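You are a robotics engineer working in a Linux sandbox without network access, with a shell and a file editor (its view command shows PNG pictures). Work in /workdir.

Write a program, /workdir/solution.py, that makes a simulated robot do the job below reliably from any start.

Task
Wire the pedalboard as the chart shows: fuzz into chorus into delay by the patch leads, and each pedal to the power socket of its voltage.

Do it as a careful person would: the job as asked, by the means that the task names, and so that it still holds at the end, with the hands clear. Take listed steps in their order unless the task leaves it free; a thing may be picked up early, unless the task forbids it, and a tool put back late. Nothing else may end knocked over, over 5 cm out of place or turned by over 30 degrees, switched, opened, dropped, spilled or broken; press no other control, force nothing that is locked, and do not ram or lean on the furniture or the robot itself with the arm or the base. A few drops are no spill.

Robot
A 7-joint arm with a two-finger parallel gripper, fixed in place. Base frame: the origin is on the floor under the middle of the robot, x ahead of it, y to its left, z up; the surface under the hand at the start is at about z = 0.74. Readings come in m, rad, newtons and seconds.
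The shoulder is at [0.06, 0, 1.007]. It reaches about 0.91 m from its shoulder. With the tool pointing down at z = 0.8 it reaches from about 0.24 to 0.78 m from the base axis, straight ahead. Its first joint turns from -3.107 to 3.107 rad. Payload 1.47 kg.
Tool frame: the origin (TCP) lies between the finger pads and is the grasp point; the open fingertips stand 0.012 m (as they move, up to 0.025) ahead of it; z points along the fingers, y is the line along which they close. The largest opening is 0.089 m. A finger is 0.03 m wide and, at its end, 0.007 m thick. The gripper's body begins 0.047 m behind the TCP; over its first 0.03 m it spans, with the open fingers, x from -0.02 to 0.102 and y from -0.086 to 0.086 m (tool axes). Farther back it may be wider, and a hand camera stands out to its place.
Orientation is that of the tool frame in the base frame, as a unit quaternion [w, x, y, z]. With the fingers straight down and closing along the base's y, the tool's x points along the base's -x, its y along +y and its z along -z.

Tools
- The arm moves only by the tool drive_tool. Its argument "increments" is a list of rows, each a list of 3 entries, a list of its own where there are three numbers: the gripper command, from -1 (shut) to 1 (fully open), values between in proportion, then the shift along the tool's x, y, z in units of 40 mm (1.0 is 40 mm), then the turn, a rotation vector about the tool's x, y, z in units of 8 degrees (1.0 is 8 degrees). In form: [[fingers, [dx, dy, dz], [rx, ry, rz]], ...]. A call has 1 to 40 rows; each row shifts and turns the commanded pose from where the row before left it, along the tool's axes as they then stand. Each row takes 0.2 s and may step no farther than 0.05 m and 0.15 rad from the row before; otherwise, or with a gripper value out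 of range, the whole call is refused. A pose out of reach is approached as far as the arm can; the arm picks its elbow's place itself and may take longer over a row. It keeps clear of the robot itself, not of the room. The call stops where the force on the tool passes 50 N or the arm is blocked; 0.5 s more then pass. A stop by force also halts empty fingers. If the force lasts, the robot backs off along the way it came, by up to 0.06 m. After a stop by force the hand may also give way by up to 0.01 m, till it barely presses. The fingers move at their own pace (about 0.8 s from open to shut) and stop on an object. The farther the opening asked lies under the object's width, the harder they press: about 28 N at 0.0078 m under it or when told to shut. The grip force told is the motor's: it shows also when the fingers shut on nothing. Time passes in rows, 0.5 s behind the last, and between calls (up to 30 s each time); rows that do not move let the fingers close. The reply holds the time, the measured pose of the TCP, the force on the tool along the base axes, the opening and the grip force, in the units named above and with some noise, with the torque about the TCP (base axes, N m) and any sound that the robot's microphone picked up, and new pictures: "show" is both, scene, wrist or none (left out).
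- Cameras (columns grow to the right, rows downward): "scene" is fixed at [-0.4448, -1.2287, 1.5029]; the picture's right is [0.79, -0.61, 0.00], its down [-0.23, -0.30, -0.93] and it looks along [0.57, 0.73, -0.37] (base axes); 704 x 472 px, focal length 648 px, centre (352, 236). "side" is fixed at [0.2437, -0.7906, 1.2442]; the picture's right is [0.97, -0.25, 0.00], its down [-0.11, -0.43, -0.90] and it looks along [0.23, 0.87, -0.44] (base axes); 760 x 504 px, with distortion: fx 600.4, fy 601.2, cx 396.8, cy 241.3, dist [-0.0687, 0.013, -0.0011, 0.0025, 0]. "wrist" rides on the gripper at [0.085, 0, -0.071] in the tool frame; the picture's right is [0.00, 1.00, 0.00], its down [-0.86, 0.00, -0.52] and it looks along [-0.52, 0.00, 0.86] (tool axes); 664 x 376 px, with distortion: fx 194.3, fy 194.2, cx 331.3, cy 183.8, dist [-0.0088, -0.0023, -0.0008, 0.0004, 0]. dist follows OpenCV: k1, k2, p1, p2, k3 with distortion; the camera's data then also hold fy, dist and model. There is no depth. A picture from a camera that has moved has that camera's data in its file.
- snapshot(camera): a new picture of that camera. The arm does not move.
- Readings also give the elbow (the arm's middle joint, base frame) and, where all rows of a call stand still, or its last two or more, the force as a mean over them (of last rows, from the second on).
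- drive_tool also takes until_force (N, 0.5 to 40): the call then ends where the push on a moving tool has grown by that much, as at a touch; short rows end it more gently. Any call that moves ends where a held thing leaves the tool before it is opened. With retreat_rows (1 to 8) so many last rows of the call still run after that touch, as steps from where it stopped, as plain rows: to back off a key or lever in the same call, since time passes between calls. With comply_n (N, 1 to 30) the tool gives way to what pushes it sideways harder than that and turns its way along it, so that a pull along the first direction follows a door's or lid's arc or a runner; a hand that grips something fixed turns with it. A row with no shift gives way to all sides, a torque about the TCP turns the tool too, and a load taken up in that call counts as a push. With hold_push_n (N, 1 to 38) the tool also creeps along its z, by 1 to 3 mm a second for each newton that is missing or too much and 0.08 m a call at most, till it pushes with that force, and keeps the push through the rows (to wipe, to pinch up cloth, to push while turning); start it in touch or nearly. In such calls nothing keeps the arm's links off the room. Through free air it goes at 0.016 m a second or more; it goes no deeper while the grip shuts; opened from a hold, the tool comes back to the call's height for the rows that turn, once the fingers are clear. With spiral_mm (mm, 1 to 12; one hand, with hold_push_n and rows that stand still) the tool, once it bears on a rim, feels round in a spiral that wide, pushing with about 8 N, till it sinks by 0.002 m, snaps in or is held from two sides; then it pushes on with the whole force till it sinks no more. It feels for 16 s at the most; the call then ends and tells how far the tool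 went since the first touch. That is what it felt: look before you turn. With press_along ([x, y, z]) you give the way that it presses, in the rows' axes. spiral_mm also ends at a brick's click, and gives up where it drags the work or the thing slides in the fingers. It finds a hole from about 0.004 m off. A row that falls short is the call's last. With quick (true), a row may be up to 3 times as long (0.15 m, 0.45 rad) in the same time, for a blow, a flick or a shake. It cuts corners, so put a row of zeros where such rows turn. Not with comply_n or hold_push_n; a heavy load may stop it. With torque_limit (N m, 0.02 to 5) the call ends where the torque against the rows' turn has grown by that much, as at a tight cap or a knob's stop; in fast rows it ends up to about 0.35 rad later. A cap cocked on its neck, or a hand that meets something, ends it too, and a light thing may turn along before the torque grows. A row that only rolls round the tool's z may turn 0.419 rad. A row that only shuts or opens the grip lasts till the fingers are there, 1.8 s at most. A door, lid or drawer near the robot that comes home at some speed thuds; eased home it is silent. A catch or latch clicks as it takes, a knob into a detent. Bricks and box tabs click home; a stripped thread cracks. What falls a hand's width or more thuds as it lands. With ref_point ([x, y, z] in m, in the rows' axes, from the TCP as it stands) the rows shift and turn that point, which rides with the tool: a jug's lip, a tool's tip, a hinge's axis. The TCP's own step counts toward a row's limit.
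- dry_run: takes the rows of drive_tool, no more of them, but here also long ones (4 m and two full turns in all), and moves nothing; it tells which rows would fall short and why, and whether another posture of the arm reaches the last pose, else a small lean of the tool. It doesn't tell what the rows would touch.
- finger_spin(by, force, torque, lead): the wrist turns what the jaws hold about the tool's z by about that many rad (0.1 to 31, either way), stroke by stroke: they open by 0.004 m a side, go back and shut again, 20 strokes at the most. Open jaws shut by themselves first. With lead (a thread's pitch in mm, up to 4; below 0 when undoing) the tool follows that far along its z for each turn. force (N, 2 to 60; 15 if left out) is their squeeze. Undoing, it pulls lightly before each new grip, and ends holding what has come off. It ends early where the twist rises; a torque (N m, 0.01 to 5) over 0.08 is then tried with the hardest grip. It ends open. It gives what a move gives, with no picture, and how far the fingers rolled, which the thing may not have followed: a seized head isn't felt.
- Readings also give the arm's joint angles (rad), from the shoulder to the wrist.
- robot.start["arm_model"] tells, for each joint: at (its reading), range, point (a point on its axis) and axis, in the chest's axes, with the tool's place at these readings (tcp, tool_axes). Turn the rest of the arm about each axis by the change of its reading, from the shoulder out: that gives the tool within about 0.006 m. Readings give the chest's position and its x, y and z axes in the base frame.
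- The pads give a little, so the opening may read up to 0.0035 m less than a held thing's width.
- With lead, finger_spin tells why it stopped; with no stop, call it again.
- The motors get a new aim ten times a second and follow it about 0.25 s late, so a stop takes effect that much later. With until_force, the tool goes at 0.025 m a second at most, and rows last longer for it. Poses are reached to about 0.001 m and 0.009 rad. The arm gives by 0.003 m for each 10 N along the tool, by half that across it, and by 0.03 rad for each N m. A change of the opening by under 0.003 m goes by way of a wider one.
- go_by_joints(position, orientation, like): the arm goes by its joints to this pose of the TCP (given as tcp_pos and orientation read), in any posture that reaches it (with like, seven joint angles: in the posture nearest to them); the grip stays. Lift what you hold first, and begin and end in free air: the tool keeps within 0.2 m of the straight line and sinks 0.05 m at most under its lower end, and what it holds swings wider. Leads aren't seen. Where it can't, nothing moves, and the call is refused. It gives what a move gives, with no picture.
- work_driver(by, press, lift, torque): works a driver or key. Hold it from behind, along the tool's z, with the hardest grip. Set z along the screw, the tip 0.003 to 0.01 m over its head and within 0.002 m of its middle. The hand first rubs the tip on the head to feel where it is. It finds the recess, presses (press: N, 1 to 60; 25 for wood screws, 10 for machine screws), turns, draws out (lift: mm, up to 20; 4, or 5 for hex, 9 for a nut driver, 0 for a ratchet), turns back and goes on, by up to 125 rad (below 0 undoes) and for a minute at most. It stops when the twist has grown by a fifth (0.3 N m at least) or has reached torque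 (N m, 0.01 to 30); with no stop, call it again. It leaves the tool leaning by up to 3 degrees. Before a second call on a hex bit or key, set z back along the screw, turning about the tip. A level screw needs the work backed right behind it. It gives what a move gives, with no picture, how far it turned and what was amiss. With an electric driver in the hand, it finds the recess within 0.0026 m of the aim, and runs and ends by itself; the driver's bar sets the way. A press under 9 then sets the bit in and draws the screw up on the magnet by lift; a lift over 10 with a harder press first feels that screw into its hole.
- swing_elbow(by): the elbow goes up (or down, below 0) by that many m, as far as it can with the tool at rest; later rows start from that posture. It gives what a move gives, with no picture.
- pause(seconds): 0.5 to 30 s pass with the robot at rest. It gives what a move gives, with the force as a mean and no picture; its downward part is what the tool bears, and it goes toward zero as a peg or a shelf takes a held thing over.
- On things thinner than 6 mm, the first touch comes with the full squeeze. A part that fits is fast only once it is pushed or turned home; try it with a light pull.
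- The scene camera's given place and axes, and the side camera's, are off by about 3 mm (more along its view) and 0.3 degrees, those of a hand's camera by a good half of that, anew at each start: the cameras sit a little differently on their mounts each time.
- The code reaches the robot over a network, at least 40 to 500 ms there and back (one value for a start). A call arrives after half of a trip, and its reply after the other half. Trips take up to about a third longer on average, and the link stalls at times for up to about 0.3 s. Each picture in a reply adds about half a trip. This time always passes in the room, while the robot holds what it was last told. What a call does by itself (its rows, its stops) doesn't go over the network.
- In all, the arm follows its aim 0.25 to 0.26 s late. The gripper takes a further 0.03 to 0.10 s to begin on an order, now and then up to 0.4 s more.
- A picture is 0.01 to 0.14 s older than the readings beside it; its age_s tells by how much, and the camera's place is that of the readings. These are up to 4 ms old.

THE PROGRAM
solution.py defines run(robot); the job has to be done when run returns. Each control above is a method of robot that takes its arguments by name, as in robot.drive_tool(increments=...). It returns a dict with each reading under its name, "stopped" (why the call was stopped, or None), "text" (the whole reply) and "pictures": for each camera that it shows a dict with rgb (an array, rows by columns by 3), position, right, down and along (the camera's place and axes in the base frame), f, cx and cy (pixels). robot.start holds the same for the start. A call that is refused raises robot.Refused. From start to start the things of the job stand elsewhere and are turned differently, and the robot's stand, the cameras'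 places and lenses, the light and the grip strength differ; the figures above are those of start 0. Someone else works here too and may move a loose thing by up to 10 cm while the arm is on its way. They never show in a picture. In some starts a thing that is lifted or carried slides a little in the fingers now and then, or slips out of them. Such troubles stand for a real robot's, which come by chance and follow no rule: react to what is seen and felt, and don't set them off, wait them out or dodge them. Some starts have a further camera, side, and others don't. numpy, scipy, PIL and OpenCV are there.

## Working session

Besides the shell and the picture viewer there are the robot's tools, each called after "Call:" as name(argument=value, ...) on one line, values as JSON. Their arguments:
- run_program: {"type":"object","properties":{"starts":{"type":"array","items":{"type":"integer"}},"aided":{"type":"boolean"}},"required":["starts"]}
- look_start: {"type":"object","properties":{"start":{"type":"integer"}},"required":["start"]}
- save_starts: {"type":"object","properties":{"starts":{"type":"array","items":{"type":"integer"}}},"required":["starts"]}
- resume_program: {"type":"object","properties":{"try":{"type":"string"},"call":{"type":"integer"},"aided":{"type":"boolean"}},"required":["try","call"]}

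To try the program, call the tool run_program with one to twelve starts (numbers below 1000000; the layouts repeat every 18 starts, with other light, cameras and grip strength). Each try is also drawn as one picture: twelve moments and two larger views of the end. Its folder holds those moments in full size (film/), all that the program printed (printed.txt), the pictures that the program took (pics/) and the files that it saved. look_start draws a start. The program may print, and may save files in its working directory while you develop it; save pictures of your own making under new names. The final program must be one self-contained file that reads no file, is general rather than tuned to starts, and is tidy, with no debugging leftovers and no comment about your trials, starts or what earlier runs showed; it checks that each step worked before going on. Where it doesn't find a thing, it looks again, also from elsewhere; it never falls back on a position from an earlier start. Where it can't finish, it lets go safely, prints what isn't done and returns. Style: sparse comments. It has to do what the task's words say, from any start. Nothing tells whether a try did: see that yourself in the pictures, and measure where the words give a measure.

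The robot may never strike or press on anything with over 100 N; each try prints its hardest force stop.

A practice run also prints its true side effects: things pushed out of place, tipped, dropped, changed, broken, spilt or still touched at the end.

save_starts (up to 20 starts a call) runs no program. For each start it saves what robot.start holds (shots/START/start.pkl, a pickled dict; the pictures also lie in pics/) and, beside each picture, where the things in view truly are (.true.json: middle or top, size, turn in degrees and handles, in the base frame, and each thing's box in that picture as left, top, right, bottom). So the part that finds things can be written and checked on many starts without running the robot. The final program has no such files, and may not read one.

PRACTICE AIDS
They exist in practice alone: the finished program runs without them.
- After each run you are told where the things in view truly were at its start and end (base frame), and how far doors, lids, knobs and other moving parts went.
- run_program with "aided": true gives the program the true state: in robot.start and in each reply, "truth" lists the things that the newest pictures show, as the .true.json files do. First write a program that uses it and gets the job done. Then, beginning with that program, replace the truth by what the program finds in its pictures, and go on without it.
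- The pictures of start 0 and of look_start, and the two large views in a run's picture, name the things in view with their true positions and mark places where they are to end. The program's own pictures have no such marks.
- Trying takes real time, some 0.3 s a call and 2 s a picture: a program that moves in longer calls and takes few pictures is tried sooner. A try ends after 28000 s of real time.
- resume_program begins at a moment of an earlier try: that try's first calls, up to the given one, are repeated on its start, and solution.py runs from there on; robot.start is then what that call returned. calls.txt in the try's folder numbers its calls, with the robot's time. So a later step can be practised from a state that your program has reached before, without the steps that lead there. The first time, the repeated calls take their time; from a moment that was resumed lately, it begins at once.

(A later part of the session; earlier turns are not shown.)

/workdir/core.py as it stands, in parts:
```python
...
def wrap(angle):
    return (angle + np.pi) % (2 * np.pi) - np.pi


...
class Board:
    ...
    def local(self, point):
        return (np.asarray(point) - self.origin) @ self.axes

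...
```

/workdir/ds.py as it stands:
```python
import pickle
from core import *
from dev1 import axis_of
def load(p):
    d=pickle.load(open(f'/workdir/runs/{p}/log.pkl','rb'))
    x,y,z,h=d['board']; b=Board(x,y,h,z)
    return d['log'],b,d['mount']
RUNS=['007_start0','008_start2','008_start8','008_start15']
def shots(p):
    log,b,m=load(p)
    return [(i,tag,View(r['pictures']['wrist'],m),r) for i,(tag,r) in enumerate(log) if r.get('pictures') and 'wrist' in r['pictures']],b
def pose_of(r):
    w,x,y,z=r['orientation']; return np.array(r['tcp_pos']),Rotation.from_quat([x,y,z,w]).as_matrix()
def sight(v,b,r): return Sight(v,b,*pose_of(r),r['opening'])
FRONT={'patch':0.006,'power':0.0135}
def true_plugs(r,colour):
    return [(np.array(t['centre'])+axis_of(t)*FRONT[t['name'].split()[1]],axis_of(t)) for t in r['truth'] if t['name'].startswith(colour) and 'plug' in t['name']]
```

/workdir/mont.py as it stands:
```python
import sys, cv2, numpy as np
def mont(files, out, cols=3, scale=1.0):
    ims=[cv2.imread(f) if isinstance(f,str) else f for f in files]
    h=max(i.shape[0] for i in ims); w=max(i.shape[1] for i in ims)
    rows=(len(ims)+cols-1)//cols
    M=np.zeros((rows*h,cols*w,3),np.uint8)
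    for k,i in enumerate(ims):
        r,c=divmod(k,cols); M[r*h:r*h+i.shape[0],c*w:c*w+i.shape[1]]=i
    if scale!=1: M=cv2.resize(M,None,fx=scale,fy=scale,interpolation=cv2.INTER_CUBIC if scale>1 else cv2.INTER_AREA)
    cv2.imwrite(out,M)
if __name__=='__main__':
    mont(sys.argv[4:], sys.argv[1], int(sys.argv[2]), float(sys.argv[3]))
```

```bash
cd /workdir && sed -n 1,75p runs/023_start130/notes.txt | cut -c1-170; cat pm.py ov.py cases.py
```

```text
   30 survey [0.4611 0.4866 0.7404] 45.5 [-0.4, -1.3, -3.0, 2.4, -2.4, 2.2] (np.int64(53), 54, 12)
   43   sweep {'yellow': [-142, 97], 'red': [-168, -14], 'white': [-49, 26], 'black': [-89, 248], 'blue': [-62, -119]}
   58 yellow [-126, 100, 7] 9 like 0.78 err 1.2; [-134, 151, 6] 9 like 0.74 err 1.1
   58   -> fuzz OUT [-158, 147] at 24 0.06 0B:1.1 0c:0.8 1B:0.2 1c:0.5
   97   seat True open 14.3 z 1.3 | p(19,-0,-0) p(31,0,-0)
  117 yellow [-125, 98, 5] 7 like 0.75 err 1.6
  117   -> chorus IN [-149, 95] at 24 0.56 0B:0.6 0c:0.7
  139   IN-HAND off [-7.5, 0.7, -4.7] axis [0.02, -0.07]
  166   seat True open 14.0 z 2.2 | p(-7,1,-0) s(11,-0,-4)@-0.05 p(13,-0,-4) p(23,0,-5)@-0.07
  200 survey [0.4611 0.4866 0.7404] 45.51 [-0.4, -1.3, -3.0, 2.4, -2.4, 2.2] (np.int64(43), 46, 10)
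  214 red [-152, -16, 8] -6 like 0.84 err 1.1; [-146, 36, 7] -6 like 0.73 err 0.5
  214   -> SHIFT [-257, -3] at 106 0.64 0B:1.7 0c:0.6 1B:3.6 1c:0.7
  245   laid open 3.3 z 1.3 [-257, -73] 0
  255 red [-153, -79, 8] -2 like 0.84 err 1.2; [-146, 36, 6] -5 like 0.72 err 0.7
  255   -> SHIFT [-261, -64] at 110 0.71 0B:2.0 0c:0.7 1B:4.5 1c:0.8
  292   laid open 4.1 z 0.2 [-271, -154] 0
  302 red [-178, -195, 8] -43 like 0.84 err 1.1; [-146, 46, 7] 17 like 0.74 err 0.9
  302   -> delay IN [-195, -179] at 24 0.15 0B:0.2 0c:0.5 1B:5.5 1c:0.8
  347   seat True open 14.6 z 1.9 | p(20,-0,0) p(31,-0,-0)
  370 red [-151, 53, 8] 46 like 0.81 err 1.7
  370   -> SHIFT [-241, -95] at 182 0.95 0B:3.2 0c:1.0
The red lead: the fingers did not shut on it alone
  424 red [-154, 56, 8] 52 like 0.81 err 1.4
  424   -> SHIFT [-232, -108] at 186 1.14 0B:3.3 0c:1.1
  467   laid open 3.7 z 1.1 [-222, -188] 0
  478 red [-179, -6, 8] 76 like 0.83 err 1.6
  478   -> SHIFT [-206, -116] at 114 0.67 0B:2.7 0c:0.7
  516   laid open 3.5 z -0.2 [-166, -186] 0
  535 red [-164, -71, 8] 93 like 0.82 err 1.6
  535   -> SHIFT [-161, -133] at 62 0.51 0B:3.1 0c:0.5
  577   laid open 3.5 z 0.5 [-151, -203] 0
  597 red [-152, -135, 8] 86 like 0.82 err 1.7
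  597   -> SHIFT [-155, -197] at 62 0.51 0B:3.4 0c:0.5
  644   laid open 4.0 z 1.3 [-235, -237] 0
  664 red [-272, -178, 8] 129 like 0.83 err 1.2
  664   -> chorus OUT [-260, -193] at 20 0.00 0B:0.0 0c:0.5
  731   seat False open 13.9 z 0.7 | p(-45,-35,31) s(-39,-36,32)@0.02
  734   withdraw True
  747   laid open 13.9 z 0.7 [-220, -193] -150
  777 survey [0.461  0.4866 0.7404] 45.48 [-0.4, -1.3, -3.0, 2.4, -2.4, 2.2] (np.int64(41), 44, 9)
  791 red [-79, -117, 10] 23 like 0.81 err 1.9
  791   -> SHIFT [-195, -208] at 154 0.79 0B:1.6 0c:0.8
  830   laid open 3.8 z 1.8 [-175, -258] 0
  851 red [-103, -121, 8] 53 like 0.81 err 1.8
  851   -> SHIFT [-164, -208] at 106 0.64 0B:3.0 0c:0.6
  893   laid open 3.5 z 0.8 [-154, -268] 0
  905 red [-123, -135, 8] 63 like 0.82 err 1.9
  905   -> SHIFT [-163, -220] at 94 0.61 0B:2.1 0c:0.5
  940   laid open 4.0 z -0.2 [-193, -260] -28
  959 red [-146, -160, 8] 58 like 0.82 err 1.3
  959   -> SHIFT [-177, -214] at 62 0.51 0B:1.5 0c:0.5
 1004   laid open 3.4 z 0.6 [-167, -254] -26
 1028 red [-121, -136, 8] 53 like 0.81 err 2.3
 1028   -> SHIFT [-187, -224] at 110 0.69 0B:2.8 0c:0.5
 1062   laid open 3.4 z 1.1 [-147, -264] 0
 1074 red [-115, -138, 7] 54 like 0.83 err 1.2
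 1074   -> SHIFT [-174, -226] at 106 0.64 0B:2.1 0c:0.6
 1107   laid open 3.9 z 0.6 [-144, -266] 0
 1119 red [-99, -135, 7] 42 like 0.82 err 1.3
 1119   -> SHIFT [-153, -185] at 74 0.55 0B:0.7 0c:0.6
 1153   laid open 3.5 z 1.2 [-213, -255] 0
 1172 red [-193, -166, 8] 80 like 0.82 err 1.9
 1172   -> SHIFT [-202, -220] at 54 0.49 0B:0.7 0c:0.5
 1218   laid open 6.4 z 1.0 [-162, -260] -34
 1229 red [-142, -163, 8] 71 like 0.82 err 1.1
 1229   -> SHIFT [-168, -237] at 78 0.56 0B:1.5 0c:0.5
 1270   laid open 3.5 z 1.0 [-128, -277] 0
 1281 red [-108, -152, 8] 47 like 0.82 err 1.4
 1281   -> chorus OUT [-124, -170] at 24 0.15 0B:0.1 0c:0.5
 1335   seat True open 14.0 z 1.6 | p(19,-0,-0) p(31,-0,0)
 1364 white [-86, 21, 7] 50 like 0.73 err 1.3; [-64, -25, 7] 47 like 0.73 err 1.6
 1364   -> SHIFT [-105, -75] at 64 0.66 0B:1.5 0c:1.0 1B:2.9 1c:0.7
 1411   laid open 2.9 z 3.0 [-165, 25] 0
 1430 white [-122, 72, 6] 46 like 0.59 err 1.2; [-136, 72, 7] 39 like 0.56 err 1.2
 1430   -> SHIFT [-191, 25] at 72 0.56 0B:1.3 0c:0.6 1B:1.6 1c:0.6
import sys,glob,cv2,os
from mont import mont
run,lo,hi=sys.argv[1],int(sys.argv[2]),int(sys.argv[3])
cols=int(sys.argv[4]) if len(sys.argv)>4 else 4; sc=float(sys.argv[5]) if len(sys.argv)>5 else 0.6
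fs=sorted((int(os.path.basename(f).split('_')[0]),f) for f in glob.glob(f'runs/{run}/pics/*_wrist.png'))
ims=[]
for n,f in fs:
    if lo<=n<=hi:
        im=cv2.imread(f); cv2.putText(im,str(n),(5,30),0,1,(255,255,255),2); ims.append(im)
print(len(ims)); mont(ims,'tmp/m.png',cols,sc)
"""One overview picture for every grip of a try."""
import sys,glob,os
from cases import *
from mont import mont
run=sys.argv[1]; lo,hi=(int(sys.argv[2]),int(sys.argv[3])) if len(sys.argv)>3 else (0,999)
ns=sorted(int(os.path.basename(f).split('_')[0]) for f in glob.glob(f'runs/{run}/pics/*_wrist.png'))
P={n:json.load(open(f'runs/{run}/pics/{n:03d}_wrist.json')) for n in ns}
takes=[i for i,n in enumerate(ns) if abs(P[n]['position'][2]-0.9072)<0.0035 and i>12]
ims=[]
for k,i in enumerate(takes):
    if not lo<=k<hi: continue
    p=pic(run,ns[i]); tcp,axes=tool_of(p); spot=np.r_[tcp[:2]+0.008*axes[:2,0],0.744]
    best=min(ns[i-5:i],key=lambda n:abs(np.linalg.norm(np.array(P[n]['position'][:2])-spot[:2])-0.04) if P[n]['position'][2]>0.92 else 9) 
    best=ns[i-4] if len(sys.argv)>4 else best
    v=View(pic(run,best)); im=(255*(v.rgb[...,::-1]/255)**0.6).astype(np.uint8).copy()
    box=spot+np.array([[-.015,-.014,0],[.015,-.014,0],[.015,.014,0],[-.015,.014,0]])@axes.T*[1,1,0]
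    cv2.polylines(im,[np.round(v.project(box)).astype(np.int32)],True,(255,0,255),1)
    im=im[:330,130:530].copy(); cv2.putText(im,'%d:%d'%(k,ns[i]),(3,20),0,0.7,(255,255,255),2); ims.append(im)
print(len(takes)); mont(ims,'tmp/m.png',6,0.8)
"""Every choice in the logs: its plan's pictures, board and filled sockets."""
import glob, json, os
from ds import *
LEAD={l.colour:l for l in CHART}
def cases(run):
    log,_,_=load(run)
    for i,(tag,r) in enumerate(log):
        if tag=='note' and r['kind']=='choose':
            x,y,z,h=r['board']; b=Board(x,y,h,z)
            pics=[q for t,q in log[max(0,i-40):i] if t!='note' and q.get('pictures') and 'wrist' in q['pictures']][-5:]
            sights=[sight(View(q['pictures']['wrist'],r['mount']),b,q) for q in pics]
            yield dict(run=run,time=pics[-1]['time'],board=b,sights=sights,lead=LEAD[r['colour']],filled={k:LEAD[c] for k,c in r['filled'].items()},spot=r['spot'],start=log[0][1],mount=r['mount'])
def pic(run,n):
    p=json.load(open(f'runs/{run}/pics/{n:03d}_wrist.json')); p['rgb']=cv2.imread(f'runs/{run}/pics/{n:03d}_wrist.png')[...,::-1].copy(); return p
def tool_of(p):
    cam=np.array([p['right'],p['down'],p['along']]); a=np.radians(31.2)
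    own=np.array([[0,1,0],[-np.cos(a),0,-np.sin(a)],[-np.sin(a),0,np.cos(a)]])
    axes=cam.T@own
    return np.array(p['position'])-axes@[0.085,0,-0.071],axes
def case108(numbers):
    run='016_start108'; names=list(SOCKETS)
    views=[View(pic(run,n)) for n in (5,7,8,10,11,12,14)]
    b=match_sockets(views[:2],spot_board([View(pic(run,4))]),names); m=np.zeros(6)
    for reach in (0.005,0.003,0.002):
        b,m,miss=fit_board(views,[sight_sockets(View(v.picture,m),b,names,reach) for v in views],b,None)
    filled={n:l for l in CHART[:3] for n in l.sockets}; filled['fuzz 9V']=CHART[3]
    for ns in numbers:
        ps=[pic(run,n) for n in ns]
        yield dict(run=run,time=ns[0],board=b,sights=[Sight(View(p,m),b,*tool_of(p),0.02) for p in ps],lead=CHART[3],filled=filled,spot=None,mount=m,start=load('015_start36')[0][0][1])
RUNS=sorted(os.path.basename(os.path.dirname(p)) for p in glob.glob('/workdir/runs/01[25]_start*/log.pkl'))
def top(plan,height=0.006,k=2):
    pts=plan.layer(height); v=plan.sights[2]
    ims=[s.view.sample(s.view.rgb.astype(np.float32),pts) for s in plan.sights]; ws=[s.view.sample(s.clear,pts)[...,None]*w for s,w in zip(plan.sights,(1e-3,1e-2,1,1e-2,1e-3))]
    im=sum(i*w for i,w in zip(ims,ws))/np.maximum(sum(ws),1e-9)
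    return (255*(im/255)**0.55).astype(np.uint8)[...,::-1]
def unaided(run):
    """Board, mount and picture numbers (five looks and the one before the grip) for every grip of a try without log."""
    ns=sorted(int(os.path.basename(f).split('_')[0]) for f in glob.glob(f'runs/{run}/pics/*_wrist.png'))
    P={n:json.load(open(f'runs/{run}/pics/{n:03d}_wrist.json')) for n in ns}; names=list(SOCKETS)
    views=[View(pic(run,n)) for n in ns[2:9]]
    b=match_sockets(views[:2],spot_board([View(pic(run,ns[1]))]),names); m=np.zeros(6)
    for reach in (0.005,0.003,0.002):
        b,m,miss=fit_board(views,[sight_sockets(View(v.picture,m),b,names,reach) for v in views],b,None)
    takes=[i for i,n in enumerate(ns) if abs(P[n]['position'][2]-0.9072)<0.0035 and i>12]
    return b,m,[ns[i-5:i+1] for i in takes]
def plan_of(run,b,m,ns): return Plan(b,[Sight(View(p,m),b,*tool_of(p),0.02) for p in (pic(run,n) for n in ns[:5])])
```

View /workdir/runs/023_start130/film.png

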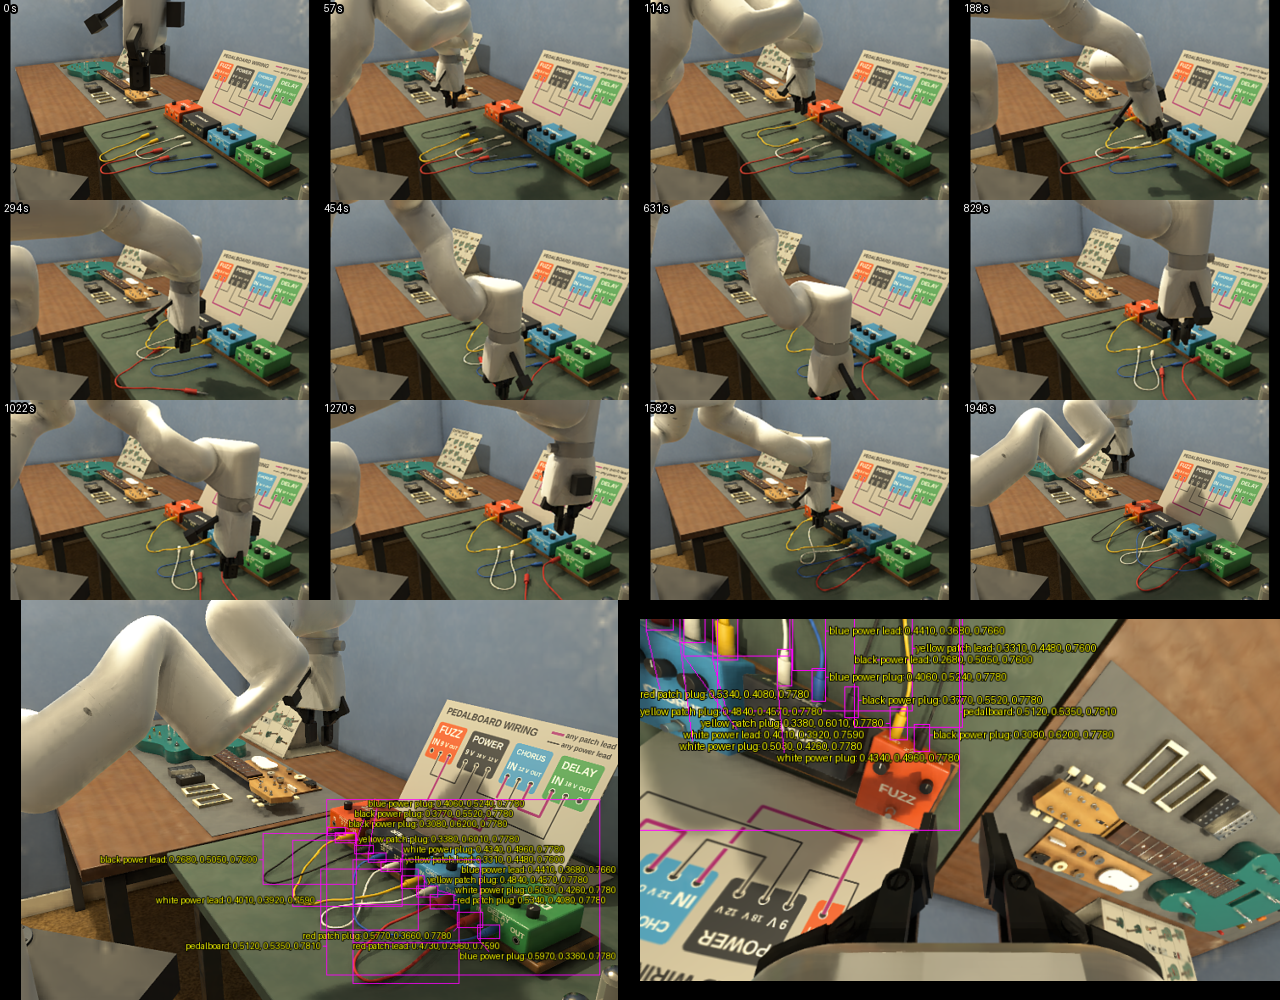

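```bash
cd /workdir && cat > t40.py <<'EOF'
import sys
from ds import *
run,lo,hi=sys.argv[1],float(sys.argv[2]),float(sys.argv[3])
log,b,m=load(run)
for tag,r in log:
    if tag=='note' or 'time' not in r or not lo<=r['time']<=hi: continue
    w,x,y,z=r['orientation']; A=Rotation.from_quat([x,y,z,w]).as_matrix()
    print('%6.1f'%r['time'],tag[:9].ljust(9),np.round(b.local(r['tcp_pos'])*1000).astype(int),'hd %4d'%np.degrees(wrap(np.arctan2(-A[1,0],-A[0,0])-b.heading)),'tilt %.2f'%np.arccos(-A[2,2]),np.round(r['joint angles'],2).tolist(),np.round(np.array(r['wrist_force'])@b.axes).astype(int),'%.1f'%(r['opening']*1000),(r.get('stopped') or '')[:110])
EOF
python3 t40.py 023_start130 660 750; cat ds.py
```

```text
 661.9 locate    [-175 -117  125] hd   -7 tilt 0.00 [-0.69, 0.6, 1.45, 2.19, -0.72, 1.01, -2.62] [1 0 0] 20.0 
 663.5 locate    [-176 -147  125] hd  -11 tilt 0.00 [-0.74, 0.6, 1.44, 2.18, -0.72, 1.0, -2.62] [ 0 -1  0] 20.0 
 668.2           [-119 -149  241] hd  -27 tilt 0.00 [-0.54, 0.52, 1.4, 1.78, -0.54, 1.3, -2.45] [ 0 -1  0] 20.0 
 674.7           [-120 -150  241] hd    6 tilt 0.00 [1.78, 0.54, -1.42, 1.8, 0.55, 1.3, 2.45] [ 0 -1  0] 20.0 
 679.5 take      [-264 -187   97] hd  129 tilt 0.01 [2.46, 0.12, -2.0, 2.51, 0.17, 0.7, 0.4] [0 0 0] 22.8 
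 683.0 take      [-260 -194   43] hd  129 tilt 0.00 [2.5, -0.22, -2.11, 2.52, -0.39, 0.54, 0.8] [0 0 0] 22.8 
 684.2 take      [-260 -194   44] hd  129 tilt 0.00 [2.5, -0.22, -2.1, 2.52, -0.38, 0.54, 0.8] [-1 -1  0] 22.8 
 686.3 take      [-259 -193   26] hd  129 tilt 0.01 [2.57, -0.3, -2.2, 2.51, -0.5, 0.51, 0.88] [-1  0  1] 22.8 
 687.7 take      [-259 -193   26] hd  129 tilt 0.01 [2.57, -0.3, -2.2, 2.51, -0.49, 0.51, 0.88] [1 1 1] 13.9 
 696.5 plug_in   [-205 -179   85] hd   89 tilt 0.01 [2.65, -0.24, -2.14, 2.33, -0.32, 0.7, 1.52] [1 0 1] 13.9 
 705.4 plug_in   [-130 -159   85] hd   32 tilt 0.01 [2.9, -0.49, -2.24, 2.05, -0.53, 0.84, 2.74] [-1  0 -1] 13.9 
 709.9 plug_in   [-102 -155   88] hd   11 tilt 0.01 [3.05, -0.52, -2.37, 1.94, -0.46, 0.87, 3.07] [ 0 -1 -1] 13.9 
 711.1 plug_in   [-102 -155   88] hd   11 tilt 0.01 [3.05, -0.52, -2.37, 1.94, -0.46, 0.87, 3.07] [0 0 0] 13.9 
 712.7 plug_in   [-101 -154   88] hd   10 tilt 0.02 [3.04, -0.52, -2.37, 1.94, -0.45, 0.86, 3.08] [ 1 -1 -1] 13.9 
 713.8 plug_in   [-100 -153   89] hd   10 tilt 0.03 [3.04, -0.53, -2.36, 1.93, -0.45, 0.87, 3.07] [ 0  0 -1] 13.9 
 714.9 plug_in   [ -99 -152   87] hd   10 tilt 0.03 [3.05, -0.53, -2.37, 1.93, -0.45, 0.86, 3.08] [0 0 0] 13.9 
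 715.9 plug_in   [ -99 -152   87] hd   10 tilt 0.03 [3.04, -0.53, -2.36, 1.93, -0.45, 0.86, 3.07] [ 1  0 -1] 13.9 
 717.0 plug_in   [ -99 -151   87] hd   10 tilt 0.03 [3.04, -0.53, -2.36, 1.93, -0.45, 0.86, 3.08] [1 0 0] 13.9 
 718.5 seat      [ -95 -153   87] hd   10 tilt 0.04 [3.04, -0.55, -2.36, 1.91, -0.44, 0.87, 3.07] [0 0 0] 13.9 
 731.3 seat      [ -89 -153   88] hd   10 tilt 0.05 [3.05, -0.57, -2.36, 1.88, -0.44, 0.88, 3.06] [0 0 0] 13.9 
 734.1 withdraw  [ -93 -152   87] hd   10 tilt 0.05 [3.04, -0.56, -2.36, 1.9, -0.45, 0.87, 3.07] [-1  1  1] 13.9 
 736.2 lay_out   [-115 -160   88] hd    5 tilt 0.05 [3.06, -0.46, -2.43, 2.0, -0.34, 0.81, 3.06] [0 0 0] 13.9 
 737.9 lay_out   [-115 -162   74] hd    5 tilt 0.05 [3.06, -0.49, -2.44, 2.0, -0.36, 0.78, 3.07] [0 0 0] 13.9 
 739.1 let_go    [-114 -162   74] hd    6 tilt 0.05 [3.06, -0.49, -2.44, 2.0, -0.36, 0.78, 3.06] [ 0 -1  0] 21.7 
 747.0 let_go    [-115 -163  233] hd    6 tilt 0.05 [2.88, -0.26, -2.23, 1.81, -0.17, 1.16, 2.94] [1 0 0] 21.7 
 748.9 survey    [-90 -43 252] hd   18 tilt 0.02 [3.07, -0.36, -2.1, 1.7, -0.31, 1.25, 3.05] [ 0 -1  1] 21.7 
import pickle
from core import *
from dev1 import axis_of
def load(p):
    d=pickle.load(open(f'/workdir/runs/{p}/log.pkl','rb'))
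    x,y,z,h=d['board']; b=Board(x,y,h,z)
    return d['log'],b,d['mount']
RUNS=['007_start0','008_start2','008_start8','008_start15']
def shots(p):
    log,b,m=load(p)
    return [(i,tag,View(r['pictures']['wrist'],m),r) for i,(tag,r) in enumerate(log) if r.get('pictures') and 'wrist' in r['pictures']],b
def pose_of(r):
    w,x,y,z=r['orientation']; return np.array(r['tcp_pos']),Rotation.from_quat([x,y,z,w]).as_matrix()
def sight(v,b,r): return Sight(v,b,*pose_of(r),r['opening'])
FRONT={'patch':0.006,'power':0.0135}
def true_plugs(r,colour):
    return [(np.array(t['centre'])+axis_of(t)*FRONT[t['name'].split()[1]],axis_of(t)) for t in r['truth'] if t['name'].startswith(colour) and 'plug' in t['name']]
```

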